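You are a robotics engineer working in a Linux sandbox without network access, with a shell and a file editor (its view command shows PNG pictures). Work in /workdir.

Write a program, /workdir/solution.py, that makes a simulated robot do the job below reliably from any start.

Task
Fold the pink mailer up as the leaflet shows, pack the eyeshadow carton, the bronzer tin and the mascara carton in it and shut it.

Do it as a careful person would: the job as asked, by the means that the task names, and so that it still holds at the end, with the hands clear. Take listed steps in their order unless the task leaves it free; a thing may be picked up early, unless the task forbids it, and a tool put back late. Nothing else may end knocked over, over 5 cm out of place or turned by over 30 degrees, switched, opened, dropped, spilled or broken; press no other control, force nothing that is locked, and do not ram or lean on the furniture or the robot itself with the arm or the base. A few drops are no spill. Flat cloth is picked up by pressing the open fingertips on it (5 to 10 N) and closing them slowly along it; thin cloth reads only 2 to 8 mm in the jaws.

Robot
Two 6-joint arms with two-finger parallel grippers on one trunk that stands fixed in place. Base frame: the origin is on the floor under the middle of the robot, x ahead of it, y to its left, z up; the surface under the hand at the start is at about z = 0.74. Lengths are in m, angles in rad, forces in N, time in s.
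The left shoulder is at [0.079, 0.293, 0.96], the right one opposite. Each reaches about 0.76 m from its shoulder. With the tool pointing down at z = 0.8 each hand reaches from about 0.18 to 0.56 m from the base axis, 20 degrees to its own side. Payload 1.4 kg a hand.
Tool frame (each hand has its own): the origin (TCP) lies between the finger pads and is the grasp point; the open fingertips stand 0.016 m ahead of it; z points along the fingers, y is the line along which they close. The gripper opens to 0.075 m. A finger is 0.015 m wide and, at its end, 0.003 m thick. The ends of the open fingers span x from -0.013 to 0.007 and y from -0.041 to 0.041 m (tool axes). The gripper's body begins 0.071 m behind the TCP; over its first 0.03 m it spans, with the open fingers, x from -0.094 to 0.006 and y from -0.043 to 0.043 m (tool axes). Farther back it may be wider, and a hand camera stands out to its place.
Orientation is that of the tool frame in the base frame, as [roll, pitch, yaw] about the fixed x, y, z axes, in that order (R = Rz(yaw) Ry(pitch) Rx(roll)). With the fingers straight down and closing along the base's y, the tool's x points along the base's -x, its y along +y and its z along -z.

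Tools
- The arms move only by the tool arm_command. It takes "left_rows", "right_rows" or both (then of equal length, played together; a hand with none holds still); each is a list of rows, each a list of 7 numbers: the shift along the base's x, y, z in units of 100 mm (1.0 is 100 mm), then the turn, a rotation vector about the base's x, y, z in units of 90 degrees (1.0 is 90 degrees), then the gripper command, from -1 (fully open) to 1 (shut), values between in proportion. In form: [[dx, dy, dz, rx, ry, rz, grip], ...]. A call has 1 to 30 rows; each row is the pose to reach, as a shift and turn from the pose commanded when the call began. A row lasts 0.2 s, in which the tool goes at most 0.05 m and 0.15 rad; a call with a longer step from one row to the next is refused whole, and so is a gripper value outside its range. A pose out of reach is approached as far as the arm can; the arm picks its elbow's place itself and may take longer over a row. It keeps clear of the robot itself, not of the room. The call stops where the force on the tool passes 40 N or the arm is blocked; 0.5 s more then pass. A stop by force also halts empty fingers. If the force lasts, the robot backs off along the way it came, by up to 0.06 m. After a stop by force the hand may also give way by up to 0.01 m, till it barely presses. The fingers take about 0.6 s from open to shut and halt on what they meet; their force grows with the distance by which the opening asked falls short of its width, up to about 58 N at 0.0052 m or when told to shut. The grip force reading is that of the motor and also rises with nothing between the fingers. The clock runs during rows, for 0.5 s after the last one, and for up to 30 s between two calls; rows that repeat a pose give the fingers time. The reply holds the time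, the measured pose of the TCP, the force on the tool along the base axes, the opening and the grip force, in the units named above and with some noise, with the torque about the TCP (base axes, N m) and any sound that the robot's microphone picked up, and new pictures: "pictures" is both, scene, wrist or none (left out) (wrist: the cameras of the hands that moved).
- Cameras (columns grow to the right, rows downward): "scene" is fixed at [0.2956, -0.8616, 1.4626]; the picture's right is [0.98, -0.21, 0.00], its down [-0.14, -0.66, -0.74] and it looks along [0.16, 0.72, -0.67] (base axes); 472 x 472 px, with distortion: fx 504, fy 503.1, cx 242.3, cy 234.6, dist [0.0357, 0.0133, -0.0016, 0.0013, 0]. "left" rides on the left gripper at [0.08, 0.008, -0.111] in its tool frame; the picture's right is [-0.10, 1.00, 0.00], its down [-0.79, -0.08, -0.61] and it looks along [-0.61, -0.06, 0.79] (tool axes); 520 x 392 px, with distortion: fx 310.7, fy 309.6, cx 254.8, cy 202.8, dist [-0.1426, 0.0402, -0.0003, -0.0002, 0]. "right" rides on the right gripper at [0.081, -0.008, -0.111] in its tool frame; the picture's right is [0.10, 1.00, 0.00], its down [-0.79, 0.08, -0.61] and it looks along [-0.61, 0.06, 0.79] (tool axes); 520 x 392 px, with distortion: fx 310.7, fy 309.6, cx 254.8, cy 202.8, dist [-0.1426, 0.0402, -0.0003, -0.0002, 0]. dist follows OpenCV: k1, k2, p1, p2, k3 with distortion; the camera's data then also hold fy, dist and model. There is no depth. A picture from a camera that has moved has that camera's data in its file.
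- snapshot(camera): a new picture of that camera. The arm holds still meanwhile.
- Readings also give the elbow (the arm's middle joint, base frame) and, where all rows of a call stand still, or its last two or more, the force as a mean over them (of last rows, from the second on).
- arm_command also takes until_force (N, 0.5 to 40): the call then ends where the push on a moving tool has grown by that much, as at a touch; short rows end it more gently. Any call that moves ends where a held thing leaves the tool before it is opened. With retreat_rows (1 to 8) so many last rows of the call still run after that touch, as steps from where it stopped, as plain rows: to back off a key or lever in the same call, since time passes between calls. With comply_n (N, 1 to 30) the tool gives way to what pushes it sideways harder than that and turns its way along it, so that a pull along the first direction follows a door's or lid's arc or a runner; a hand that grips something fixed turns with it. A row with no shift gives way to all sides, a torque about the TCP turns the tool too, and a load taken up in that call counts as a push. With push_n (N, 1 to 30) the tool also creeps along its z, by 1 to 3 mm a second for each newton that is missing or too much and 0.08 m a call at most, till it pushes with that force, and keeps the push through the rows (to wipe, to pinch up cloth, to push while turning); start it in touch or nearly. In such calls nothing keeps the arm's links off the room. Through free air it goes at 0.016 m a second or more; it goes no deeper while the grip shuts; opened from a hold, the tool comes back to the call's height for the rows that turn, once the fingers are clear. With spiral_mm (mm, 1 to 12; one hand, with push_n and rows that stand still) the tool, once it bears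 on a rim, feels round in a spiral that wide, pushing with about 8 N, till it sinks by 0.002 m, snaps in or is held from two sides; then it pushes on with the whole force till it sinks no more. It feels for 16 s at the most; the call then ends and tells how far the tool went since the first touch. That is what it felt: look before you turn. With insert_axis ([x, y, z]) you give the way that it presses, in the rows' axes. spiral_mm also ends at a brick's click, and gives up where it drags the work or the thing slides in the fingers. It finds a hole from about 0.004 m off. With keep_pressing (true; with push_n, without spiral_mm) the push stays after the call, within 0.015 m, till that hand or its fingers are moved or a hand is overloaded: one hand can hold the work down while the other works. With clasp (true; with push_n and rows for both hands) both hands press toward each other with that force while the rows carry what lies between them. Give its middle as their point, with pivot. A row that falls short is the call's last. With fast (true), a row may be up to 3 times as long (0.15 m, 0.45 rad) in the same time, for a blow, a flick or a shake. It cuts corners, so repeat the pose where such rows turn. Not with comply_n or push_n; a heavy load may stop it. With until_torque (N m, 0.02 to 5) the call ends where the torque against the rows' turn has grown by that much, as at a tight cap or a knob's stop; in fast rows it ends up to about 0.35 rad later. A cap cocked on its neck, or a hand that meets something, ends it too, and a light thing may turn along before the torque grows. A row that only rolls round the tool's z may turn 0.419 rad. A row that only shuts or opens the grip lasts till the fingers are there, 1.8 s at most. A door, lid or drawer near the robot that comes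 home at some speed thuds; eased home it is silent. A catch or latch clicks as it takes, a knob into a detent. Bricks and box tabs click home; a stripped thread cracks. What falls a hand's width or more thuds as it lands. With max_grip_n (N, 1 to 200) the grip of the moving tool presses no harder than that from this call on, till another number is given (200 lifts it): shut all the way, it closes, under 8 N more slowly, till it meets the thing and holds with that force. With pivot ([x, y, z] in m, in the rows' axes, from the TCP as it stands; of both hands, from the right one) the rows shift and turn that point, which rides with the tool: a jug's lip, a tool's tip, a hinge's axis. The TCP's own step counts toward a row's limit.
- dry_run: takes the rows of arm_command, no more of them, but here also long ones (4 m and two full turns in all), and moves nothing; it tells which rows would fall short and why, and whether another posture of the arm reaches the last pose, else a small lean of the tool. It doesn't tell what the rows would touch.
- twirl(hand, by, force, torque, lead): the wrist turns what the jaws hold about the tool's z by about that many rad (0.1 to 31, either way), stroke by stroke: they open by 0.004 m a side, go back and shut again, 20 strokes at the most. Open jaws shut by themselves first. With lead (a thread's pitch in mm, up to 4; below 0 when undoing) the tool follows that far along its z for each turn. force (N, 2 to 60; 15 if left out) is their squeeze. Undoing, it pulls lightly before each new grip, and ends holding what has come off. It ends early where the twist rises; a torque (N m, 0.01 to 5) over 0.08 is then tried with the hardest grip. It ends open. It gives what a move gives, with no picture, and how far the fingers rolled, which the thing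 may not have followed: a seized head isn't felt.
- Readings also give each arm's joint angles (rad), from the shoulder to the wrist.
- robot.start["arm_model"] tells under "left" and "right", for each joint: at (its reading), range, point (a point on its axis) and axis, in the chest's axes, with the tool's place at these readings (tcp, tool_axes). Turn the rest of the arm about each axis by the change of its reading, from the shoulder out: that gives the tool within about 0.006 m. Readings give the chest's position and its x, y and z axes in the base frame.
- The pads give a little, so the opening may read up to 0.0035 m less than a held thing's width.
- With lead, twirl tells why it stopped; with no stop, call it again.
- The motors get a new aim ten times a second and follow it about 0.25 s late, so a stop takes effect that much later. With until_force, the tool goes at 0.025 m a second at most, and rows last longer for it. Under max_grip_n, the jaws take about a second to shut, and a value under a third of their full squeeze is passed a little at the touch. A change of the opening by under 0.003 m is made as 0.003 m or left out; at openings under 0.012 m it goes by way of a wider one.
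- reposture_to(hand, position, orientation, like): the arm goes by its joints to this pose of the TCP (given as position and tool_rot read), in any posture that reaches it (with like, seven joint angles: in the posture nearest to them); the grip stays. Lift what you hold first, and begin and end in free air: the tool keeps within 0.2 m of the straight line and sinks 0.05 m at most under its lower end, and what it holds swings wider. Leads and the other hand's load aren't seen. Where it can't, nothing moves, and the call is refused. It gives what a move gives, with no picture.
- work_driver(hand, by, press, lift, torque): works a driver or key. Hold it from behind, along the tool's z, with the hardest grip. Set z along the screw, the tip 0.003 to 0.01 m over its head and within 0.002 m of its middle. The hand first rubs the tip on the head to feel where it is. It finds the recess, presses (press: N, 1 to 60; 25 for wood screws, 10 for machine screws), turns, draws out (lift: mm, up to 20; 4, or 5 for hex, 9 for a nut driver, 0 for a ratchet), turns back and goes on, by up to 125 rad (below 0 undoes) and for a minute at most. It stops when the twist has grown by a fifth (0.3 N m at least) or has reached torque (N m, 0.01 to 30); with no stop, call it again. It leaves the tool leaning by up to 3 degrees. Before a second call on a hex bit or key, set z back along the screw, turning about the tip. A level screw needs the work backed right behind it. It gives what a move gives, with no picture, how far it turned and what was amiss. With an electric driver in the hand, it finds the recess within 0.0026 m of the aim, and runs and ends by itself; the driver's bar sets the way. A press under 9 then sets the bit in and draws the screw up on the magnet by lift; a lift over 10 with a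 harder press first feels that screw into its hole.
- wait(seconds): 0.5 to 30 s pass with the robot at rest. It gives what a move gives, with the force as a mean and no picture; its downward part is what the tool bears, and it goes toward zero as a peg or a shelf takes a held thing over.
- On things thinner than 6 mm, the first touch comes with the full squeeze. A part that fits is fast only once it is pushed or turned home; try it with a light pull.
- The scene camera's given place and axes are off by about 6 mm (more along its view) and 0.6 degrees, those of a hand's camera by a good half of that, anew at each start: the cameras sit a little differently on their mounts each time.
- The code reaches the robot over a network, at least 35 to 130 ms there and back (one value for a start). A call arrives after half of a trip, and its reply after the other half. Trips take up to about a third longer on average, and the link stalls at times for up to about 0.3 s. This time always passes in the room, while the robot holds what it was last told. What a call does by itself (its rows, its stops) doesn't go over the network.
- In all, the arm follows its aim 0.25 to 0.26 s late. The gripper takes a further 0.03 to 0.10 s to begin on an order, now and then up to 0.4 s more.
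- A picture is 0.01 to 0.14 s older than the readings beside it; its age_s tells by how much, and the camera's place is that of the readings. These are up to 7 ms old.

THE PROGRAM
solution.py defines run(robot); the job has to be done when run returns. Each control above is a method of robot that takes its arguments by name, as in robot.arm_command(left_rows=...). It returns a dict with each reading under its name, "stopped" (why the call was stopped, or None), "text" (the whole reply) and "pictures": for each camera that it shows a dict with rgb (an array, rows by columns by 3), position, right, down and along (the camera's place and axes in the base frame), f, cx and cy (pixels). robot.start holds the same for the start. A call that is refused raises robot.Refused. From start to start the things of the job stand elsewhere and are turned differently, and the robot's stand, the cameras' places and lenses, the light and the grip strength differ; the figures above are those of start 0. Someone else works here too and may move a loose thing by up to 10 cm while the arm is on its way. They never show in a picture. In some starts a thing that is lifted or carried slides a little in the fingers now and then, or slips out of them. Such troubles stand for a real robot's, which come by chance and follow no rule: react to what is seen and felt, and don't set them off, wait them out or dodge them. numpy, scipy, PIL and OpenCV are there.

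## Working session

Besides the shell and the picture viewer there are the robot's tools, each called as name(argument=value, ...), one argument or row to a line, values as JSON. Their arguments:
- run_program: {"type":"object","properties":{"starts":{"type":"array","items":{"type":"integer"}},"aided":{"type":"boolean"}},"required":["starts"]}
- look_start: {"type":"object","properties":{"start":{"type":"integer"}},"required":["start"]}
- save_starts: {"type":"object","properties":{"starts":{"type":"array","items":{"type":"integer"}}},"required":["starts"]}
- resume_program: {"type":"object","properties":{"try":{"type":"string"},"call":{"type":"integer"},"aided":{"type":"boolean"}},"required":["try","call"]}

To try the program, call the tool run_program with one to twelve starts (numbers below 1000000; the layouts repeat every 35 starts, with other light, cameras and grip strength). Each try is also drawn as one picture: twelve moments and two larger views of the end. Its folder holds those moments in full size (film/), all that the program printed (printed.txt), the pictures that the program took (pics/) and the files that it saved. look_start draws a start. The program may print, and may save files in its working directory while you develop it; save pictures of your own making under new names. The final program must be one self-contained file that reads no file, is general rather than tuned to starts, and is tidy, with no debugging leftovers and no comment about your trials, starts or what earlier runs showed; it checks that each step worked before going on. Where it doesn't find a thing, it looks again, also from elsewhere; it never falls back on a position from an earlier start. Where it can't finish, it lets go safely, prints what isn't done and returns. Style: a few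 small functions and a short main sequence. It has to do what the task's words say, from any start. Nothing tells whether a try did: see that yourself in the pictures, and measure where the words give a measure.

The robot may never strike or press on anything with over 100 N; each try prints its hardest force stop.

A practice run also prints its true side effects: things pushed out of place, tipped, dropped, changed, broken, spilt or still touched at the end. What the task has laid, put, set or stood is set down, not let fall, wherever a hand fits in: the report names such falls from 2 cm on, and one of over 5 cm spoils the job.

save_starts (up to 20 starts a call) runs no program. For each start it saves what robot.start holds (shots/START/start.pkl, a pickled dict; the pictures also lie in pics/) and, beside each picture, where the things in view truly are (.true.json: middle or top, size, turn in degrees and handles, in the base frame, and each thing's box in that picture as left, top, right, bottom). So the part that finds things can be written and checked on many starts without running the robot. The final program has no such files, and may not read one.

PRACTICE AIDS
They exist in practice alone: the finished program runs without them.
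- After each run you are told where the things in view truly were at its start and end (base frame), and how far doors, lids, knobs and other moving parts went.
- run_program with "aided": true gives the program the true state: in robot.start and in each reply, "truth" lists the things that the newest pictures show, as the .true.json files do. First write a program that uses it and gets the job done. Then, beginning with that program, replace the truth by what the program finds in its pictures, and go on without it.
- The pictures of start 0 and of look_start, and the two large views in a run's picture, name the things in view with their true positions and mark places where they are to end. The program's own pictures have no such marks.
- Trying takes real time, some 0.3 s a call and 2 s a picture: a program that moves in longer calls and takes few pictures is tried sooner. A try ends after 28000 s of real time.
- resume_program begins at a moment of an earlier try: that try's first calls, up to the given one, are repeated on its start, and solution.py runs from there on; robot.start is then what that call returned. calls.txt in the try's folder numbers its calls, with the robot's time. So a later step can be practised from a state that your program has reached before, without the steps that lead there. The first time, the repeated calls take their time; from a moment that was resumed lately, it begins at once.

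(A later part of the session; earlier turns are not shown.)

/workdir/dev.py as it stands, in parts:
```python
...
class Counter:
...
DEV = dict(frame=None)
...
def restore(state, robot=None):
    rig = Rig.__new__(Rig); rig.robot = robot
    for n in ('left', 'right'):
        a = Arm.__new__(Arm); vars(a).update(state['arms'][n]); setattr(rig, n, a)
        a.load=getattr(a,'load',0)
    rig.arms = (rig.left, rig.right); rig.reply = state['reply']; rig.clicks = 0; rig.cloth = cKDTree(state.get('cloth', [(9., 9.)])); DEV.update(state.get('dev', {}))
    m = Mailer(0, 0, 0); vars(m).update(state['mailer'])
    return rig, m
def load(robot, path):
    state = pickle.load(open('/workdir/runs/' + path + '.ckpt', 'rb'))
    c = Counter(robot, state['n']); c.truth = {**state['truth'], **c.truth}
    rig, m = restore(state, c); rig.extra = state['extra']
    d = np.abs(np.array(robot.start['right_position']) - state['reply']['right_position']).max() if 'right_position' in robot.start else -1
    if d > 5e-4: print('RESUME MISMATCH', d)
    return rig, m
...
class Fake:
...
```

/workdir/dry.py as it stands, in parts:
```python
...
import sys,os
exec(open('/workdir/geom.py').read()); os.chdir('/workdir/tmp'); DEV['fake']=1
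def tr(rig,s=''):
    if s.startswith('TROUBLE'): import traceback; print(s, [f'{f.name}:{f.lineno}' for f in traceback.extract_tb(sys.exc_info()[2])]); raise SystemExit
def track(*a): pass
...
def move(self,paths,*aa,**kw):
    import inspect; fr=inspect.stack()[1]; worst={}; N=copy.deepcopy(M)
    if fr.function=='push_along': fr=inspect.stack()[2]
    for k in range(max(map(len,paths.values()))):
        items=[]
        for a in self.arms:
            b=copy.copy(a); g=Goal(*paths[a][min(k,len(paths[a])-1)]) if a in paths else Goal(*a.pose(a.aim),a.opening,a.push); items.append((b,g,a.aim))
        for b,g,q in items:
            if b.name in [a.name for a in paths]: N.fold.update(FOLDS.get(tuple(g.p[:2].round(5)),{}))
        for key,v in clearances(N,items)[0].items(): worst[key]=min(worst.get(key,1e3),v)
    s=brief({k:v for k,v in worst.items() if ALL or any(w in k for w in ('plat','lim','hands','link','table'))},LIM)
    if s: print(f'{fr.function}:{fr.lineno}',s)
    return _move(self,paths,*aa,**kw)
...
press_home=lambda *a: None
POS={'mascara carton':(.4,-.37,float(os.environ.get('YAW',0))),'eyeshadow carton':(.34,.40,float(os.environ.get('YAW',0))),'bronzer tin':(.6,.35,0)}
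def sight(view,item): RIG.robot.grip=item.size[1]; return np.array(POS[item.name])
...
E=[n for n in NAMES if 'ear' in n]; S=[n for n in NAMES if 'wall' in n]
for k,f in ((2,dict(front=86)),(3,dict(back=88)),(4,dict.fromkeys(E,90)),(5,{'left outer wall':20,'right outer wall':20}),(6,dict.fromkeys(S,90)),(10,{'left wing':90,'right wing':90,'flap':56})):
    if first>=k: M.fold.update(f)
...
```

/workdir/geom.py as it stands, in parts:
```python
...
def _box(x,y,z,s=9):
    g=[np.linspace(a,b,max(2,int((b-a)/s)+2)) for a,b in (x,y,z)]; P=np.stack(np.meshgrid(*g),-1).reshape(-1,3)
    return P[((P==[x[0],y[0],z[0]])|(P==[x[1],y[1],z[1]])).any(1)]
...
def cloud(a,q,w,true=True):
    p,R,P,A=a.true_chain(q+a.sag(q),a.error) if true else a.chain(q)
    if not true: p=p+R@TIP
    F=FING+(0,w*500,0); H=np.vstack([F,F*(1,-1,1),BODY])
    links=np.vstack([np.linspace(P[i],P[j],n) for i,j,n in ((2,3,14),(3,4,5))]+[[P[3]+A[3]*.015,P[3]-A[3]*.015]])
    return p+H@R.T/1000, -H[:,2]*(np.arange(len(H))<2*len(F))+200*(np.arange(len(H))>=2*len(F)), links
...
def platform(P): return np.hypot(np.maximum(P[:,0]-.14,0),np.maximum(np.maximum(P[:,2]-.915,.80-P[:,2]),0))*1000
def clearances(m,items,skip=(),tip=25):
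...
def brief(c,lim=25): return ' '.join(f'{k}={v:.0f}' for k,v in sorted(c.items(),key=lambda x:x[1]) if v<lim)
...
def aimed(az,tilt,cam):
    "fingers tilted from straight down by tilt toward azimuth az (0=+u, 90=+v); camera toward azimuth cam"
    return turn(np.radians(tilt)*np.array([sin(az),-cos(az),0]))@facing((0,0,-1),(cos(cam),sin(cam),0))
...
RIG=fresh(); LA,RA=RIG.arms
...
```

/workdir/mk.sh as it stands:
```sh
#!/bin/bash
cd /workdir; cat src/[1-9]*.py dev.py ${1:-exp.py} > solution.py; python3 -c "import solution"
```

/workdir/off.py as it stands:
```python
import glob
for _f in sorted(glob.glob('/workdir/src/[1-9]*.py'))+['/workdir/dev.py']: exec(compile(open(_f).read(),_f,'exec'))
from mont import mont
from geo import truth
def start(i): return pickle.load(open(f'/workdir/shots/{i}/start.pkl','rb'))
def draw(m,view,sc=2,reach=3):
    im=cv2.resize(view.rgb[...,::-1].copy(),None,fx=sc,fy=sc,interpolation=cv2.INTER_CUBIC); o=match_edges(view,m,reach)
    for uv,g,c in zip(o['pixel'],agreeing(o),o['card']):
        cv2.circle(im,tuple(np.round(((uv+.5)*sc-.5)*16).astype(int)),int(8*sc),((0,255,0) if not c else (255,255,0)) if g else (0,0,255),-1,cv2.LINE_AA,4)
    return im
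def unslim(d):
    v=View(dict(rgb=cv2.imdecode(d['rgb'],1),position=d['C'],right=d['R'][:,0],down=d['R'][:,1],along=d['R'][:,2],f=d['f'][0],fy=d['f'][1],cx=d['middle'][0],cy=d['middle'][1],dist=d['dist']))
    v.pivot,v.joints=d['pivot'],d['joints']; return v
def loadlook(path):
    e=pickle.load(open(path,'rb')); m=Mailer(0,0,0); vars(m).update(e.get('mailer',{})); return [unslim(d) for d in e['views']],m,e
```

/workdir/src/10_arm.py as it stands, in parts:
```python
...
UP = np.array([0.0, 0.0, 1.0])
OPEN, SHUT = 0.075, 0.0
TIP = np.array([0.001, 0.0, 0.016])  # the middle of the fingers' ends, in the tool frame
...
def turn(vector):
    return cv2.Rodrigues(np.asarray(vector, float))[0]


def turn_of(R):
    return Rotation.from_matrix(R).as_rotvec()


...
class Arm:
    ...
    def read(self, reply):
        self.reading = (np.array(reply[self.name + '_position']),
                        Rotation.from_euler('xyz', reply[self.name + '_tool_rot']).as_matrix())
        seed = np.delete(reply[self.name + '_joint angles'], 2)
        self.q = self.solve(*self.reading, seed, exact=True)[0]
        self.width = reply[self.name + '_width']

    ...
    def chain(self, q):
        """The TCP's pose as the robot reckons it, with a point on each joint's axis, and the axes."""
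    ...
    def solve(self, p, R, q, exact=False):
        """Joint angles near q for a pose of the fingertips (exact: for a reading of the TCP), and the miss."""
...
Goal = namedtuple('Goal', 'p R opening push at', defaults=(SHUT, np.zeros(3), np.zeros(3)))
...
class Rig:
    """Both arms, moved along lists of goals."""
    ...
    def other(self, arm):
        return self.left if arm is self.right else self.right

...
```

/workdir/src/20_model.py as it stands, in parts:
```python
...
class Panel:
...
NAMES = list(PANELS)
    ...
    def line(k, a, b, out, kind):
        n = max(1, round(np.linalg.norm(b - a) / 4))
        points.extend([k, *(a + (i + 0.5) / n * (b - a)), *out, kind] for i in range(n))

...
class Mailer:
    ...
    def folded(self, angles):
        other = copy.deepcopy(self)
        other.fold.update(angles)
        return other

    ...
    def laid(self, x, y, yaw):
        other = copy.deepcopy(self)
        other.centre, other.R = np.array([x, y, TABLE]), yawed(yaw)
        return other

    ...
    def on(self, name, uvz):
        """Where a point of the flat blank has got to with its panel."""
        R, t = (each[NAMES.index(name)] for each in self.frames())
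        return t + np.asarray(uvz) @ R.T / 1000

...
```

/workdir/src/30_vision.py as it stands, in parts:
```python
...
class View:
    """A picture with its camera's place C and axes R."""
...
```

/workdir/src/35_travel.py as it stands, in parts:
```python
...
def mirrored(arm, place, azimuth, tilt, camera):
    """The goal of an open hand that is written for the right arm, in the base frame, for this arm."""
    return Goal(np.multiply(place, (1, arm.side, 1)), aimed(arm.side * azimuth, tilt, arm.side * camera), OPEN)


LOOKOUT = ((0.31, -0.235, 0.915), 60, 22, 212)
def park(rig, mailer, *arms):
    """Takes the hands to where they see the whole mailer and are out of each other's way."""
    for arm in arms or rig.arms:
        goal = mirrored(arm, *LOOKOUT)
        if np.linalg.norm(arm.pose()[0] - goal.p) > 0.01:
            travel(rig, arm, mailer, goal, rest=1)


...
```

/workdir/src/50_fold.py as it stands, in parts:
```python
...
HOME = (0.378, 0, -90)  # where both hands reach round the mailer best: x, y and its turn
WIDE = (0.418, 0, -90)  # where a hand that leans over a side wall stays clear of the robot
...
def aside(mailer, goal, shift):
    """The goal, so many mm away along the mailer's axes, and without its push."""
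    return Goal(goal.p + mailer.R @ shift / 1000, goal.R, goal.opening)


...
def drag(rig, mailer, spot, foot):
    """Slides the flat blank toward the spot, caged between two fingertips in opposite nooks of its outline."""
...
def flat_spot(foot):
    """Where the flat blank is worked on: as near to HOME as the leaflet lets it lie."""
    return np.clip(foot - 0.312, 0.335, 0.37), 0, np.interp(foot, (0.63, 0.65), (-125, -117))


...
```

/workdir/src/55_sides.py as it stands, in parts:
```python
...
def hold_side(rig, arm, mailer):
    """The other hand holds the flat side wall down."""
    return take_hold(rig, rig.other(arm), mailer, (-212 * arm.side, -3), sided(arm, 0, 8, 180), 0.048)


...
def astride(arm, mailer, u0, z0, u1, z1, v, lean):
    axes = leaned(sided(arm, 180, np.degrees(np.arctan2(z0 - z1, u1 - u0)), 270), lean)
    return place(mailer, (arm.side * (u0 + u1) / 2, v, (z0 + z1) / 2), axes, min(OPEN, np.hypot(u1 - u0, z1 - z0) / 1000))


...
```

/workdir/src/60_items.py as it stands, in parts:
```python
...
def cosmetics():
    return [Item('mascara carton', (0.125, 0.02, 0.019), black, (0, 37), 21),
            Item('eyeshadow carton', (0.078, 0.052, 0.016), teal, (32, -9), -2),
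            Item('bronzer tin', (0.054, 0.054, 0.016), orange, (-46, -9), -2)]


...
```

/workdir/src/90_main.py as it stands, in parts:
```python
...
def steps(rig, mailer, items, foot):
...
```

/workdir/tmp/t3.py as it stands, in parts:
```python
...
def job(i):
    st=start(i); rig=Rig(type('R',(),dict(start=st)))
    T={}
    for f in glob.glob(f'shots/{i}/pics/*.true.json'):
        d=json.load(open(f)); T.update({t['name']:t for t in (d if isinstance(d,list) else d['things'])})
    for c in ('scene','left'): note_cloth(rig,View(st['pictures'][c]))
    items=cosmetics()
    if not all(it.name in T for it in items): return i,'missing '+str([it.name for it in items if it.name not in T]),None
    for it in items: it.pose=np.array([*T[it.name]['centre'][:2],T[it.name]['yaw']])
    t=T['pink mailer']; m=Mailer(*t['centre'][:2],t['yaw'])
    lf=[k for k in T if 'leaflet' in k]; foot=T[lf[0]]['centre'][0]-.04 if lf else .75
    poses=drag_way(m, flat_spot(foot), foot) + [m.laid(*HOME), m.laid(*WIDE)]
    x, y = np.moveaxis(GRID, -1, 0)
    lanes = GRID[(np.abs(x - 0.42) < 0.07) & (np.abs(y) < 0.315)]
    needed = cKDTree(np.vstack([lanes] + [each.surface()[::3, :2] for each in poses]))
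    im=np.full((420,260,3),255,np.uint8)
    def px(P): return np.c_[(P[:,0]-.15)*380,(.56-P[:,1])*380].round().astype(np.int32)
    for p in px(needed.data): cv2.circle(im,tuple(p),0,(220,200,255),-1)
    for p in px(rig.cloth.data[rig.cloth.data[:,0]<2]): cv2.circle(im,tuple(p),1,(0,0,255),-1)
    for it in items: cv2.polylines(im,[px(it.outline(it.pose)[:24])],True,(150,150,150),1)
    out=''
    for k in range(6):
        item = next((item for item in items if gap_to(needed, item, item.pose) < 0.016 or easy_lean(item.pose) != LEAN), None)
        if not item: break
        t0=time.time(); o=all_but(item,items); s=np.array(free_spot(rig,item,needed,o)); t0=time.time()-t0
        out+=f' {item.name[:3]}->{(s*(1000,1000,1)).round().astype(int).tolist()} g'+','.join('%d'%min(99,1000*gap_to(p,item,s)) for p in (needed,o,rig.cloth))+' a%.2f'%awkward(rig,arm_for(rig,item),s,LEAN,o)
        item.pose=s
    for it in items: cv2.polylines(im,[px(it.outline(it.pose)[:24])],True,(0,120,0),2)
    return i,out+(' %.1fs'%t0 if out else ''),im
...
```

```bash
cd /workdir; grep -n "RIG" geom.py | head; cat > tmp/t5.py <<'EOF'
exec(open('/workdir/geom.py').read())
for s in (0,4,31,17):
    rig,m=restore(pickle.load(open(f'runs/068_start{s}/s4.ckpt','rb')))
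    print(s,[np.degrees(a.error[:6]).round(1).tolist() for a in rig.arms],[(a.error[6:9]*1000).round().tolist() for a in rig.arms])
    for arm,mm in ((rig.left,m),(rig.right,m.laid(.414,.015,-89))):
        u=-25*arm.side
        def goal(opening, back=0, lean=0, lift=(0, 0, 0)):
            angle = mm.fold['front'] - lean
            p = mm.folded({'front': angle}).on('front', (u, -102 - back, 0))
            return Goal(p + mm.R @ lift / 1000, mm.R @ aimed(90, 90 - angle, 90 - 90 * arm.side), opening)
        o=rig.other(arm)
        for g in (goal(.045,70),goal(.045),goal(0,0,18,(0,0,38))):
            print('  ',arm.name,brief(clearances(mm,[(arm,g,arm.q),(o,mirrored(o,*LOOKOUT),o.q)])[0],60))
EOF
python3 tmp/t5.py; for s in 15 10; do echo "=== $s";  cut -c1-210 runs/068_start$s/log.txt | sed 's/out of reach, approached as far as the arm can: //' | grep -v "^IK" | head -$((s==15?16:36)); done
```

```text
93:RIG=fresh(); LA,RA=RIG.arms
0 [[0.2, -0.3, -0.1, -1.4, -3.5, 3.7], [-0.8, 0.1, 0.4, 2.3, -0.1, -0.7]] [[-3.0, 2.0, -4.0], [3.0, -2.0, -1.0]]
   left hands=-1 l:lim=57
   left hands=18 l:front=21 l:linkcard=55
   left hands=31 l:front=38
   right hands=-5 r:lim=53
   right hands=-0 r:front=21
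   right hands=8 r:front=38
4 [[0.3, -0.3, 0.2, -1.4, 1.9, 2.3], [-0.7, 0.5, -0.4, 0.7, -3.5, -3.7]] [[-5.0, -1.0, -3.0], [5.0, 1.0, 0.0]]
   left hands=7
   left l:front=21 hands=24
   left l:front=38 hands=40 l:plat=59
   right hands=-8
   right hands=5 r:front=21
   right hands=18 r:front=38
31 [[0.1, 0.5, -0.1, 0.8, -0.6, 5.1], [0.0, -0.1, 0.8, 0.6, 0.3, -2.7]] [[-1.0, -1.0, -0.0], [1.0, 1.0, -1.0]]
   left hands=6 l:flap=53 l:lim=53
   left l:front=21 hands=21 l:linkcard=42
   left hands=29 l:front=39
   right hands=14 r:lim=31 r:flap=53
   right hands=17 r:front=21 r:linkcard=40
   right hands=-1 r:front=39
17 [[-0.4, 0.9, 0.1, 2.1, 0.1, -1.6], [0.4, -0.2, 0.2, -1.8, -1.7, -0.0]] [[4.0, -1.0, 0.0], [-4.0, 1.0, -3.0]]
   left hands=11
   left l:front=21 hands=21
   left l:front=37 hands=46 l:plat=50
   right hands=-3 r:lim=54
   right hands=13 r:front=21
   right hands=15 r:front=38
=== 15
53 misfit [2 2 1 2 1 3 3 3 1 2 3 2 1 2 1 2 2 2 2 2 2 2 3 1] @317,-14,0,-154,0 eyes=249,218,8,-65,0 bron=459,250,8,127,0 masc=346,-503,9,-103,0
frame (array([-0.00945573,  0.00194011]), np.float64(0.18261035742935405))
foot 0.6600000000000007
# making room for the blank
67 items [ 356. -506.   77.] [260. 215. 115.] [467. 246. 110.] 
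74 picked eyeshadow carton w51.5 h1.4 eyes=250,220,31,-65,0
76 set eyeshadow carton w51.5 e[-3.  3.  3.] eyes=297,381,8,-70,0
83 items [ 357. -506.   77.] [307. 376. 111.] [467. 246. 110.] eyes=299,381,8,-70,0
91 picked bronzer tin w52.0 h2.7 bron=458,248,31,129,0
93 set bronzer tin w52.0 e[-2. -2.  4.] bron=297,557,8,-179,0
103 items [ 355. -506.   77.] [307. 376. 111.] [305. 552.   6.] 
106 == 325,-16,-154 err -1,0,-0.1 | 
# the front wall
110 TROUBLE right hand row 9 (row 9: the arm would meet the robot's body; short by 0.008 m and 0.052 rad) 
122 == 325,-15,-154 err -1,1,-0.2 | 
126 TROUBLE right hand row 9 (row 9: the arm would meet the robot's body; short by 0.004 m and 0.035 rad) 
=== 10
53 misfit [1 2 2 1 1 3 3 2 3 4 2 2 3 3 2 1 1 3 2 3 2 2 3 3] @299,-30,0,-59,0 eyes=251,263,8,-176,0 bron=416,258,8,-20,0 masc=306,-363,9,117,0
frame (array([-0.00083003,  0.00325003]), np.float64(0.7693294064646139))
foot 0.6440000000000007
# making room for the blank
67 items [ 306. -363.  -63.] [256. 257.   3.] [420. 253.  21.] 
74 picked eyeshadow carton w51.0 h3.7 eyes=252,260,32,-176,0
76 set eyeshadow carton w51.0 e[-3.  0.  6.] eyes=299,381,8,144,0
89 items [ 306. -363.  -63.] [304. 380. 144.] [420. 253.  20.] 
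97 picked eyeshadow carton w51.0 h4.9 eyes=301,383,30,144,0
99 set eyeshadow carton w51.2 e[-3. -1.  5.] eyes=298,375,8,-149,0
106 items [ 306. -361.  117.] [302. 373.  31.] [420. 253.  21.] 
114 picked eyeshadow carton w51.2 h4.4 eyes=297,374,32,-149,0
116 set eyeshadow carton w51.4 e[-1. -2.  1.] eyes=301,375,8,-150,0
123 items [ 305. -362.  117.] [307. 374.  29.] [421. 253.  20.] 
131 picked bronzer tin w52.3 h3.7 bron=415,258,32,-20,0
133 set bronzer tin w52.3 e[-1.  1.  4.] bron=546,307,8,3,0
146 items [ 306. -364.  -62.] [307. 373.  29.] [551. 301.  21.] 
149 == 299,-33,-60 err -1,-0,-0.9 | 
# the front wall
153 dragged l[-153.   68.    2.] e[-1.  5.  2.] r[153. -71.   1.] e[ 1. -8.  1.] @319,-11,1,-96,0
158 == 319,-14,-96 err 0,0,-0.2 | 
161 dragged l[-152.  -66.    1.] e[-0. -3.  1.] r[158.  56.   1.] e[ 6. -7.  1.] @329,4,1,-120,0
166 == 332,1,-121 err 0,-0,-0.7 | @331,4,1,-120,0
176 down -15 r[ 22. -85.   2.] e[0. 4. 0.] shut 72.2 r[ 22. -85.   2.] e[0. 3. 0.] > w 35.7 r[ 21. -73.  13.] e[-1.  9. -9.] @335,2,1,-120,0
182 == 333,-0,-120 err 1,0,-0.1 | @332,3,1,-120,0
189 down -6 r[ 22. -88.   2.] e[0. 1. 1.] shut 74.1 r[ 22. -88.   2.] e[0. 1. 1.] > w 50.2 r[ 22. -76.  18.] e[-0.  7. -5.] @335,2,1,-120,0 FW=6
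195 == 329,1,-120 err 0,-0,-0.9 | @328,5,1,-119,0
199 TROUBLE right hand row 8 (row 8: the arm would meet the robot's body; short by 0.003 m and 0.0 rad) 
213 == 329,1,-120 err 0,-1,-0.8 | 
217 TROUBLE right hand row 5 (row 5: the arm would meet the robot's body; short by 0.006 m and 0.0 rad) 
229 == 329,2,-120 err 0,-0,-0.8 | 
233 TROUBLE right hand row 7 (row 7: the arm would meet the robot's body; short by 0.012 m and 0.0 rad) 
245 == 329,1,-120 err 0,-0,-0.8 | 
249 TROUBLE right hand row 5 (row 5: the arm would meet the robot's body; short by 0.005 m and 0.0 rad) 
261 == 329,1,-120 err 1,-0,-0.9 | 
265 TROUBLE right hand row 8 (row 8: the arm would meet the robot's body; short by 0.007 m and 0.0 rad) 
```

```bash
cd /workdir; cat > dry2.py <<'EOF'
# self-collision margins of commanded poses over several calibrations: python3 dry2.py first last [ckpts]
import sys,os,inspect
exec(open('/workdir/geom.py').read()); os.chdir('/workdir/tmp'); DEV['fake']=None
def tr(rig,s=''):
    if s.startswith('TROUBLE'): import traceback; print(TAG,s, [f'{f.name}:{f.lineno}' for f in traceback.extract_tb(sys.exc_info()[2])]); raise StopIteration
def track(*a): pass
report=log_look=log_sight=note_cloth=track
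press_home_=press_home
def press_home(rig,arm,m):
    pinch = astride(arm, m, 85, 17, 103, 17, 16, 35)
    rig.move({arm:[pinch,aside(m, pinch, (0, 0, -7))._replace(push=-31 * UP, at=np.array([0, 0, -0.084])),pinch]})
def sight(view,item): RIG.robot.grip=item.size[1]; return np.array(POS[item.name])
def set_down(rig,arm,item,goal,f=set_down): f(rig,arm,item,goal); POS[item.name]=(*goal.p[:2],180)
def look_inside(rig,arm,m,item,f=look_inside): b=item.berth; f(rig,arm,m,item); rig.robot.grip=0; item.packed=True; item.berth=b
Rig.view=lambda s,a: V0
V0=View(start(0)['pictures']['left'])
_follow=Rig.follow; W={}
def follow(self,knots,*aa,**kw):
    st=[f for f in inspect.stack()[1:7] if f.function not in ('move','push_along','travel','take_hold','let_go','park','<lambda>','<listcomp>')]
    tv=any(f.function=='travel' for f in inspect.stack()[1:3])
    site=f'{st[0].function}:{st[0].lineno}'+('T' if tv else '')
    Q={a:(a.sent,a.opening) for a in self.arms}; seq=[]
    for k in knots:
        n=5 if tv else 1
        seq+=[{a:((Q[a][0]+(k[a][0]-Q[a][0])*(j+1)/n,k[a][1]) if a in k else Q[a]) for a in self.arms} for j in range(n)]; Q=seq[-1]
    for c in seq[::-1][::1 if tv else 2]:
        S=[cloud(a,*c[a],False) for a in self.arms]; A,B=S
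        TA,TB=cKDTree(A[0]),cKDTree(B[0])
        o=dict(hands=min(TA.query(B[0][::3],distance_upper_bound=.08)[0].min()*1000,TA.query(B[2])[0].min()*1000-38,TB.query(A[2])[0].min()*1000-38,cKDTree(A[2]).query(B[2])[0].min()*1000-76)-20)
        for a,s in zip(self.arms,S):
            if a in knots[0]: o[a.name[0]+'plat']=min(platform(s[0]).min(),platform(s[2]).min()-35)-15
        for key,v in o.items():
            if v<LIM: d=W.setdefault((site,key),{}); d[TAG]=min(d.get(TAG,1e3),v)
    return _follow(self,knots,*aa,**kw)
Rig.follow=follow; LIM=int(os.environ.get('LIM',18))
first,last=int(sys.argv[1]),int(sys.argv[2])
for TAG in sys.argv[3:] or ['068_0','068_17','068_15','068_10','068_4','068_31','066_19']:
    state=pickle.load(open('/workdir/runs/'+TAG.replace('_','_start')+'/s0.ckpt','rb')); RIG,M=restore(state); foot=state['extra']['foot']; RIG.robot=Fake(RIG); TAG=TAG.split('_')[1]
    POS={k:(*state['truth'][k]['centre'][:2],state['truth'][k]['yaw']) for k in ('mascara carton','eyeshadow carton','bronzer tin')}
    if first>1: M=M.laid(*(flat_spot(foot) if first<4 else HOME if first in (4,) or first>6 else WIDE))
    if 'AT' in os.environ: M=M.laid(*[float(x) for x in os.environ['AT'].split(',')])
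    E=[n for n in NAMES if 'ear' in n]; S=[n for n in NAMES if 'wall' in n]
    for k,f in ((2,dict(front=86)),(3,dict(back=88)),(4,dict.fromkeys(E,90)),(5,{'left outer wall':13,'right outer wall':13}),(6,dict.fromkeys(S,90)),(10,{'left wing':90,'right wing':90,'flap':56})):
        if first>=k: M.fold.update(f)
    if first==3: M.fold.update({n:-30 for n in E},front=77)
    try:
        park(RIG,M)
        for i,(name,step) in enumerate(steps(RIG,M,cosmetics(),foot)):
            if first<=i<=last: step()
    except StopIteration: pass
for (site,key),d in W.items(): print(site,key,' '.join(f'{t}:{v:.0f}' for t,v in d.items()))
EOF
time LIM=14 python3 dry2.py 1 1
```

```text
crack_front:150T hands 0:13 31:13
crack_front:165 hands 0:12
crack_front:151 rplat 15:6 10:-7
fold_front:181 lplat 15:13 10:10
crack_front:150T rplat 10:7
crack_front:153 rplat 10:7
crack_front:156 rplat 10:3
crack_front:158 rplat 10:3
fold_front:183 rplat 10:10
fold_front:187 rplat 10:12
real	0m12.836s
user	0m12.759s
sys	0m0.119s
```

```bash
cd /workdir; sed -n 106,112p runs/068_start15/calls.txt; cat > tmp/t6.py <<'EOF'
exec(open('/workdir/geom.py').read())
rig,m=restore(pickle.load(open('runs/068_start15/s1.ckpt','rb'))); rig.robot=Fake(rig)
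def play(self,rows,f=Rig.play,**k):
    for a,each in rows.items():
        q=a.q; print(a.name,len(each))
        for i,(p,R,w) in enumerate(each):
            q=a.solve(p,R,q,exact=True)[0]; P,_,L=cloud(a,q,w,False)
            if a.name=='right' and i>3 and i<14: j=platform(P).argmin(); print(i+1,p.round(3),q.round(2),platform(P).min().round()-15,P[j].round(3),platform(L).min().round()-50,P[:,0].min().round(3))
    return f(self,rows,**k)
Rig.play=play; tr=lambda *a:None
drag(rig,m,flat_spot(.66),.66)
print(rig.right.points.round(3), rig.right.range)
EOF
python3 tmp/t6.py | head -50
```

```text
106 186.3 s snapshot
107 188.9 s arm_command
108 191.4 s arm_command
109 192.2 s reposture_to
110 193.1 s reposture_to
111 194.2 s arm_command
112 195.4 s arm_command
left 7
right 9
5 [ 0.254 -0.183  0.853] [ 0.45  0.18  2.17  0.87  1.32 -0.53] 46.0 [ 0.193 -0.272  0.946] 177.0 0.193
6 [ 0.242 -0.175  0.84 ] [ 0.52  0.23  2.18  0.86  1.33 -0.55] 42.0 [ 0.193 -0.267  0.938] 162.0 0.193
7 [ 0.23  -0.168  0.828] [ 0.59  0.29  2.19  0.85  1.34 -0.58] 39.0 [ 0.192 -0.262  0.93 ] 146.0 0.192
8 [ 0.216 -0.164  0.816] [ 0.66  0.34  2.19  0.84  1.35 -0.6 ] 36.0 [ 0.191 -0.256  0.922] 128.0 0.191
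9 [ 0.202 -0.16   0.804] [ 0.73  0.39  2.2   0.83  1.36 -0.63] 29.0 [ 0.184 -0.154  0.883] 110.0 0.184
left 30
right 30
5 [ 0.201 -0.16   0.769] [ 0.73  0.5   2.23  0.7   1.36 -0.61] 28.0 [ 0.183 -0.154  0.848] 104.0 0.183
6 [ 0.201 -0.16   0.762] [ 0.73  0.52  2.23  0.67  1.36 -0.61] 27.0 [ 0.182 -0.154  0.841] 100.0 0.182
7 [ 0.201 -0.16   0.755] [ 0.73  0.55  2.23  0.64  1.36 -0.61] 27.0 [ 0.182 -0.154  0.834] 97.0 0.182
8 [ 0.204 -0.158  0.752] [ 0.73  0.55  2.23  0.62  1.37 -0.61] 29.0 [ 0.184 -0.153  0.83 ] 96.0 0.184
9 [ 0.213 -0.145  0.753] [ 0.74  0.56  2.2   0.62  1.36 -0.6 ] 36.0 [ 0.191 -0.141  0.831] 101.0 0.191
10 [ 0.218 -0.134  0.752] [ 0.75  0.56  2.17  0.61  1.35 -0.59] 40.0 [ 0.195 -0.132  0.83 ] 103.0 0.195
11 [ 0.223 -0.124  0.752] [ 0.77  0.57  2.15  0.59  1.34 -0.57] 44.0 [ 0.199 -0.123  0.83 ] 104.0 0.199
12 [ 0.232 -0.13   0.754] [ 0.75  0.56  2.16  0.59  1.37 -0.58] 50.0 [ 0.205 -0.128  0.83 ] 109.0 0.205
13 [ 0.238 -0.137  0.757] [ 0.73  0.54  2.16  0.6   1.4  -0.59] 55.0 [ 0.21  -0.232  0.86 ] 114.0 0.21
14 [ 0.242 -0.144  0.758] [ 0.72  0.54  2.16  0.6   1.44 -0.6 ] 57.0 [ 0.212 -0.236  0.863] 116.0 0.212
left 8
right 8
5 [ 0.345 -0.162  0.752] [ 0.54  0.59  2.05  0.44  1.6  -0.53] 108.0 [ 0.263 -0.241  0.882] 164.0 0.263
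6 [ 0.35  -0.162  0.752] [ 0.53  0.59  2.04  0.43  1.6  -0.52] 111.0 [ 0.266 -0.24   0.881] 165.0 0.266
7 [ 0.329 -0.168  0.752] [ 0.53  0.59  2.05  0.5   1.58 -0.51] 100.0 [ 0.255 -0.243  0.888] 163.0 0.255
8 [ 0.33  -0.168  0.754] [ 0.53  0.59  2.05  0.5   1.59 -0.51] 101.0 [ 0.256 -0.243  0.891] 164.0 0.256
left 3
right 3
[[ 0.06  -0.3    0.919]
 [ 0.078 -0.291  0.96 ]
 [ 0.118 -0.27   1.22 ]
 [ 0.339 -0.156  1.258]
 [ 0.375 -0.138  1.184]
 [ 0.34  -0.156  1.148]] [[-2.58309  3.01942]
 [-1.53589  2.05949]
 [ 0.03491  3.05433]
 [-1.53589  1.53589]
 [ 0.03491  3.10669]
 [-2.05949  2.05949]]
```

```bash
cd /workdir; cat > tmp/rec.py <<'EOF'
import sys
sys.argv=['x','1','10','068_17']
src=open('/workdir/dry2.py').read().replace("        S=[cloud(a,*c[a],False)","        REC.append((site,[c[a] for a in self.arms])); continue\n        S=[cloud(a,*c[a],False)").replace("_follow=Rig.follow;","REC=[]; _follow=Rig.follow;")
exec(src)
pickle.dump(REC,open('/workdir/tmp/rec.pkl','wb')); print(len(REC))
EOF
python3 tmp/rec.py; cat > exp.py <<'EOF'
def run(robot):
    rig = Rig(robot); rnd = np.random.default_rng(1); out = []
    REC = pickle.load(open('/workdir/tmp/rec.pkl', 'rb'))
    def rows(a, poses, w):
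        p0, R0 = a.commanded
        return [np.r_[(p - p0) * 10, turn_of(R @ R0.T) * 2 / np.pi, 1 - 2 * w / OPEN].tolist() for p, R in poses]
    def probe(kind, P):
        try: r = robot.dry_run(**{a.name + '_rows': rows(a, *P[a]) for a in P})
        except robot.Refused as e: r = dict(text='refused ' + str(e))
        out.append((kind, {a.name: P[a] for a in P}, r['text']))
    L, R = rig.arms
    far = (np.array([.3, .45, .98]), L.commanded[1])
    for i in range(330):
        A = aimed(rnd.uniform(0, 360), rnd.uniform(0, 50), rnd.uniform(110, 320)); y, z = rnd.uniform(-.38, .12), rnd.uniform(.76, .92)
        x0 = .27 + max(0, .2 * A[0, 2])
        probe('body', {R: ([(np.array([x0 + .06 - .006 * k, y, z]), A) for k in range(30)], rnd.choice([0, OPEN])), L: ([far] * 30, OPEN)})
    sites = sorted({s for s, _ in REC if not s.endswith('T')})
    for i in range(400):
        s = sites[i % len(sites)]; c = [c for t, c in REC if t == s]; c = c[rnd.integers(len(c))]; P = {}
        for a, (q, w) in zip(rig.arms, c):
            p, A = a.chain(q)[:2]; p = p + rnd.normal(size=3) * (.015, 0, .01); A = turn(rnd.normal(size=3) * .1) @ A
            P[a] = ([(p + (0, -a.side * (.02 - .004 * k), 0), A) for k in range(30)], w)
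        probe(s, P)
    pickle.dump(out, open('probes.pkl', 'wb'))
    print(out[0][2][:600])
EOF
./mk.sh
```

```text
2306
```

run_program(
  starts=[17],
  aided=true,
)

```text
start 17: the program ran to its end; ended at 113 s after 730 calls; force stops 0; side effects: none; picture: runs/069_start17/film.png
truly, at the start (base frame, m): pink mailer middle [0.4, -0.043, 0.741], turned -40.0 degrees; eyeshadow carton middle [0.323, 0.347, 0.748], turned -128.0 degrees; pink mailer inside top [0.403, -0.04, 0.743], turned -40.0 degrees; bronzer tin middle [0.489, 0.441, 0.748], turned 24.0 degrees; mascara carton middle [0.379, -0.386, 0.749], turned 5.0 degrees; pink mailer front wall middle [0.342, -0.114, 0.741], turned to 0.0 degrees (shut 90.0, open 0.0); pink mailer left lid wing middle [0.429, 0.169, 0.741], turned to 0.0 degrees (shut 90.0, open 0.0); pink mailer left front ear middle [0.25, -0.036, 0.741], turned to -0.0 degrees (shut 90.0, open 0.0); pink mailer left back ear middle [0.366, 0.103, 0.741], turned to 0.0 degrees (shut 90.0, open 0.0); pink mailer left outer wall middle [0.297, 0.043, 0.741], turned to -0.0 degrees (shut 90.0, open 0.0); pink mailer left wall top middle [0.267, 0.067, 0.741], turned to 0.0 degrees (shut 90.0, open 0.0); pink mailer left inner wall middle [0.238, 0.092, 0.741], turned to 0.0 degrees (shut 90.0, open 0.0); pink mailer right front ear middle [0.435, -0.189, 0.741], turned to -0.0 degrees (shut 90.0, open 0.0); pink mailer back wall middle [0.459, 0.028, 0.741], turned to -0.0 degrees (shut 90.0, open 0.0); pink mailer lid middle [0.517, 0.097, 0.741], turned to -0.0 degrees (shut 90.0, open 0.0); pink mailer right outer wall middle [0.503, -0.129, 0.741], turned to -0.0 degrees (shut 90.0, open 0.0)
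truly, at the end (base frame, m): pink mailer middle [0.4, -0.043, 0.741], turned -40.0 degrees; eyeshadow carton middle [0.323, 0.347, 0.748], turned -128.0 degrees; pink mailer inside top [0.403, -0.04, 0.743], turned -40.0 degrees; bronzer tin middle [0.489, 0.441, 0.748], turned 24.0 degrees; mascara carton middle [0.379, -0.386, 0.749], turned 5.0 degrees; pink mailer front wall middle [0.342, -0.114, 0.741], turned to 0.0 degrees (shut 90.0, open 0.0); pink mailer left lid wing middle [0.429, 0.169, 0.741], turned to 0.0 degrees (shut 90.0, open 0.0); pink mailer left front ear middle [0.25, -0.036, 0.741], turned to -0.0 degrees (shut 90.0, open 0.0); pink mailer left back ear middle [0.366, 0.103, 0.741], turned to 0.0 degrees (shut 90.0, open 0.0); pink mailer left outer wall middle [0.297, 0.043, 0.741], turned to -0.0 degrees (shut 90.0, open 0.0); pink mailer left wall top middle [0.267, 0.067, 0.741], turned to 0.0 degrees (shut 90.0, open 0.0); pink mailer left inner wall middle [0.238, 0.092, 0.741], turned to 0.0 degrees (shut 90.0, open 0.0); pink mailer right front ear middle [0.435, -0.189, 0.741], turned to -0.0 degrees (shut 90.0, open 0.0); pink mailer back wall middle [0.459, 0.028, 0.741], turned to -0.0 degrees (shut 90.0, open 0.0); pink mailer lid middle [0.517, 0.097, 0.741], turned to -0.0 degrees (shut 90.0, open 0.0); pink mailer right outer wall middle [0.503, -0.129, 0.741], turned to -0.0 degrees (shut 90.0, open 0.0)
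truly, parts that move: pink mailer front wall turns from 90 (shut) to 0 (open) degrees: 0 at the start, 0 to 0 on the way, 0 at the end; pink mailer left lid wing turns from 90 (shut) to 0 (open) degrees: 0 at the start, 0 to 0 on the way, 0 at the end; pink mailer left front ear turns from 90 (shut) to 0 (open) degrees: -0 at the start, -0 to -0 on the way, -0 at the end; pink mailer left back ear turns from 90 (shut) to 0 (open) degrees: 0 at the start, 0 to 0 on the way, 0 at the end; pink mailer left outer wall turns from 90 (shut) to 0 (open) degrees: -0 at the start, -0 to -0 on the way, -0 at the end; pink mailer left wall top turns from 90 (shut) to 0 (open) degrees: 0 at the start, 0 to 0 on the way, 0 at the end; pink mailer left inner wall turns from 90 (shut) to 0 (open) degrees: 0 at the start, 0 to 0 on the way, 0 at the end; pink mailer right front ear turns from 90 (shut) to 0 (open) degrees: -0 at the start, -0 to -0 on the way, -0 at the end
right hand would fall short: row 1, 2, 3, 4, 5, 6, 7, 8, 9, 10, 11, 12, 13, 14, 15, 16, 17, 18, 19, 20, 21, 22, 23, 24, 25, 26, 27, 28, 29, 30 (row 1: joint 4 at its end (1 is at the shoulder); short by 0.151 m and 0.716 rad; no clear posture reaches the last pose from here)
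```

```bash
cd /workdir; cat > tmp/t7.py <<'EOF'
exec(open('/workdir/geom.py').read())
import collections
out=pickle.load(open('runs/069_start17/probes.pkl','rb')); rig=Rig(type('R',(),dict(start=start(17))))
def parse(t):
    f=[(int(k),why) for k,why in re.findall(r'\(row (\d+): ([^;]*)',t)]
    return min(f) if f else (None,'none')
print(collections.Counter((k=='body',parse(t)[1][:40],parse(t)[0]==1) for k,P,t in out))
def ik(a,p,R):
    return min((a.solve(p,R,np.r_[.5*a.side,.6,1.4,.8,1.57,r],exact=True) for r in (0,-1.5,1.5)),key=lambda f:f[1])
D=[]
for kind,P,t in out:
    k,why=parse(t)
    if k and k>1 and 'meet' in why:
        Q=[]
        for a in rig.arms:
            q,e=ik(a,*P[a.name][0][k-1]); q0=a.solve(*P[a.name][0][k-2],q,exact=True)[0]; Q.append(((q+q0)/2,P[a.name][1],e))
        if max(x[2] for x in Q)<1e-3: D.append((kind,why,Q))
pickle.dump(D,open('tmp/D.pkl','wb'))
B=[];H=collections.defaultdict(list)
for kind,why,Q in D:
    S=[cloud(a,q,w,False) for a,(q,w,e) in zip(rig.arms,Q)]
    if kind=='body' and 'body' in why:
        P=S[1][0]; j=platform(P).argmin(); p,R=rig.right.chain(Q[1][0])[:2]; B.append((*(P[j]*1000).round(),platform(P).min().round()-15,platform(S[1][2]).min().round()-50,*((P[j]-p-R@TIP)@R*1000).round(),Q[1][1]*1000))
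    if 'other' in why:
        A,C=S; TA,TB=cKDTree(A[0]),cKDTree(C[0]); d=[TA.query(C[0])[0].min()*1000,TA.query(C[2])[0].min()*1000-38,TB.query(A[2])[0].min()*1000-38,cKDTree(A[2]).query(C[2])[0].min()*1000-76]
        H[kind.split(':')[0]].append(round(min(d)-20))
B=np.array(sorted(B,key=lambda b:b[1])).astype(int); print(len(B)); print(B[::4])
for k,v in H.items(): print(k,sorted(v))
EOF
python3 tmp/t7.py
```

```text
Counter({(False, 'none', False): 323, (True, "the arm would meet the robot's body", False): 190, (True, 'none', False): 82, (True, 'joint 4 at its end (1 is at the shoulder', True): 44, (False, 'the arm would meet the other arm', False): 33, (False, 'joint 4 at its end (1 is at the shoulder', False): 20, (False, "the arm can't take that pose from this p", False): 14, (False, 'joint 4 at its end (1 is at the shoulder', True): 8, (True, 'joint 6 at its end (1 is at the shoulder', True): 7, (True, 'joint 6 at its end (1 is at the shoulder', False): 5, (True, 'joint 3 at its end (1 is at the shoulder', False): 2, (False, 'joint 6 at its end (1 is at the shoulder', False): 1, (False, "the arm would meet the robot's body", True): 1})
190
[[ 137 -421  912  -15   57   36   -8 -141   75]
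 [ 138 -395  897  -15   81  102  -17 -152   75]
 [ 132 -372  902  -15   73   53   -8 -141    0]
 [ 137 -358  915  -15  125   78  -25 -112   75]
 [ 145 -349  936    7  122   62  -25 -112   75]
 [ 168 -336  926   15   76  102   25 -112    0]
 [ 152 -330  918   -2  124  -39   48  -40   75]
 [ 137 -319  913  -15  138   94   25 -112   75]
 [ 176 -308  882   21   62    6   44 -116    0]
 [ 138 -300  914  -15  106   78    8 -112    0]
 [ 169 -295  917   14  131  -27    7  -26    0]
 [ 157 -285  885    2   86  -92   65  -98   75]
 [ 160 -278  797    6  140   -5   39    0   75]
 [ 133 -270  891  -15   68   61   -8 -141   75]
 [ 139 -264  911  -15   52  102    8 -136   75]
 [ 160 -252  890    5   94    6   64  -88   75]
 [ 153 -239  827   -2   61  102  -25 -152    0]
 [ 151 -222  825   -4   63  102   25 -152   75]
 [ 157 -213  879    2   79    5  -65  -98   75]
 [ 154 -207  865   -1  121  102   25 -112   75]
 [ 134 -203  876  -15   63  102  -25 -152    0]
 [ 121 -194  932    2   99   62   25 -112    0]
 [ 167 -183  875   12   67  -95   44 -116    0]
 [ 167 -176  919   12  158    5   43  -19   75]
 [ 127 -172  909  -15   82   62  -25 -112   75]
 [ 149 -161  922   -3  128    5   53  -54   75]
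 [ 140 -149  911  -15  104    5  -59  -72   75]
 [ 139 -143  870  -15   60  -92   59  -72   75]
 [ 142 -127  885  -13   68  -95   44  -84    0]
 [ 156  -97  862    1   50  -92   65  -98   75]
 [ 170  -78  828   15  135    5    2    0    0]
 [ 154  -72  928    4   22  -56   28 -180    0]
 [ 161  -63  861    6   83    5   64  -88   75]
 [ 159  -53  859    4   67  -92   65  -98   75]
 [ 139  -45  888  -15   56   53   -8 -135    0]
 [ 137  -32  912  -15   78   78  -25 -112    0]
 [ 140  -26  911  -15   75  102   25 -128   75]
 [ 139  -11  912  -15    6   78  -25 -152   75]
 [ 138    0  887  -15   65  -92   59  -72   75]
 [ 180    2  869   25   73  -95   44  -84    0]
 [ 141   15  823  -14   49  102   25 -152   75]
 [ 103   20  919  -11   91  102  -25 -112   75]
 [ 133   31  894  -15   74  -74   57  -66   75]
 [ 173   68  871   18   56  -95   44 -116    0]
 [ 122   85  909  -15   77   62  -25 -112    0]
 [ 152  100  853   -3   84  102  -25 -152   75]
 [ 159  122  851    4   60  -92   64  -88   75]
 [ 178  185  899   23   60  -95   44 -116    0]]
carry [-26, 12, 39]
crack_front [-18, -17, -14, -14, -11, -9, 3, 6]
fold_flap [-2, 6, 17]
lock_side [-20, -19, -7, 6, 17, 20]
put_in [10]
start_back [-21]
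shut_lid [-19, -9, -6, 42]
set_upright [9]
fold_back [-6, 6]
look_inside [-18]
set_down [-20, -15, -10]
```

```bash
cd /workdir; cat > tmp/t8.py <<'EOF'
exec(open('/workdir/geom.py').read())
D=pickle.load(open('tmp/D.pkl','rb')); rig=Rig(type('R',(),dict(start=start(17))))
def fr(a,q,w):
    p,R,P,A=a.chain(q); return p+R@TIP,R,w,P
B=[fr(rig.right,*Q[1][:2]) for k,why,Q in D if k=='body' and 'body' in why]
p=np.array([b[0] for b in B])*1000; R=np.array([b[1] for b in B]); w=np.array([b[2] for b in B])*1000
def dist(x,K):
    S=x[2:].reshape(-1,4); out=[]
    for i,s in enumerate(S):
        for sg in (1,-1):
            c=np.c_[np.full(len(w),s[0]),sg*(s[1]+(w/2 if i<K else 0*w)),np.full(len(w),s[2])]
            X=p+np.einsum('nij,nj->ni',R,c); a,b=X[:,0]-x[0],X[:,2]-x[1]
            out.append(np.hypot(np.maximum(a,0),np.maximum(b,0))+np.minimum(np.maximum(a,b),0)-s[3])
    return np.array(out)
rnd=np.random.default_rng(0)
for K,init in ((0,[(0,0,-20,45),(-40,0,-100,70),(80,0,-130,25)]),(0,[(0,0,-10,35),(-20,0,-60,55),(-45,0,-110,70),(80,0,-130,25)]),(1,[(0,0,-10,25),(-20,20,-60,45),(-45,20,-110,60),(80,0,-130,25)]),(0,[(0,20,-10,25),(-10,20,-100,45),(-70,20,-100,45),(80,0,-130,25)])):
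    x0=np.r_[140,915,np.ravel(init)].astype(float); best=None
    for t in range(12):
        r=least_squares(lambda x:np.r_[dist(x,K).min(0),(x-x0)*np.r_[3,3,np.full(len(x)-2,.01)]],x0+np.r_[0,0,rnd.normal(size=len(x0)-2)*10],loss='soft_l1',f_scale=3)
        if best is None or r.cost<best.cost: best=r
    d=dist(best.x,K); print(K,best.x.round().astype(int).tolist(),'rms',d.min(0).std().round(1),np.bincount(d.argmin(0)//2))
EOF
python3 tmp/t8.py
```

```text
0 [142, 898, -102, 81, -91, -1, -8, 40, -53, 43, 128, 21, -159, -14] rms 11.2 [ 24 145  21]
0 [147, 915, 20, 57, -11, -4, 11, -68, -82, 6, -99, 74, -88, 1, 129, 20, -152, -17] rms 10.6 [67 69 30 24]
1 [153, 914, -4, -3, -15, 19, 14, 68, -75, 1, -98, 70, -89, 0, 124, 17, -151, -18] rms 10.5 [46 91 30 23]
0 [148, 915, 20, 56, -10, -4, 11, 68, -81, 5, -99, 73, -88, 1, 129, -20, -152, -17] rms 10.6 [64 72 30 24]
```

```bash
cd /workdir; cat >> tmp/t8.py <<'EOF'
im=np.full((900,1400,3),255,np.uint8)
for k,why,Q in D:
    if k=='body' and 'body' in why:
        P,dep,L=cloud(rig.right,*Q[1][:2],False); n=2*len(FING); cam=np.arange(len(P))>=len(P)-len(_box((62,102),(-25,25),(-152,-112)))-len(_box((-15,70),(-8,8),(-141,-129)))
        for X in P[~cam][::2]*1000:
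            if 800<X[2]<915: cv2.circle(im,(int((X[1]+480)*2),int((X[0]-80)*2)),1,(200,0,0),-1)
            if -200<X[1]<200: cv2.circle(im,(int((X[0]-80)*2),int(900-(X[2]-740)*2)),1,(200,0,0),-1) if X[0]<260 and X[2]<1000 else 0
            if X[1]<-220: cv2.circle(im,(int((X[0]-80)*2)+700,int(900-(X[2]-740)*2)),1,(200,0,0),-1) if X[0]<260 and X[2]<1000 else 0
        for X in P[cam][::4]*1000:
            if 800<X[2]<915: cv2.circle(im,(int((X[1]+480)*2),int((X[0]-80)*2)),1,(0,0,220),-1)
            if -200<X[1]<200: cv2.circle(im,(int((X[0]-80)*2),int(900-(X[2]-740)*2)),1,(0,0,220),-1) if X[0]<260 and X[2]<1000 else 0
im[260:380]=255
cv2.line(im,(0,120),(1400,120),(0,150,0)); cv2.rectangle(im,(0,900-350),(120,900),(0,150,0)); cv2.rectangle(im,(700,900-350),(820,900),(0,150,0))
cv2.imwrite('tmp/a.png',cv2.resize(im,None,fx=.7,fy=.7,interpolation=cv2.INTER_AREA))
EOF
sed -i 's/for t in range(12)/for t in range(1)/' tmp/t8.py; python3 tmp/t8.py >/dev/null
```

```text
(no output)
```

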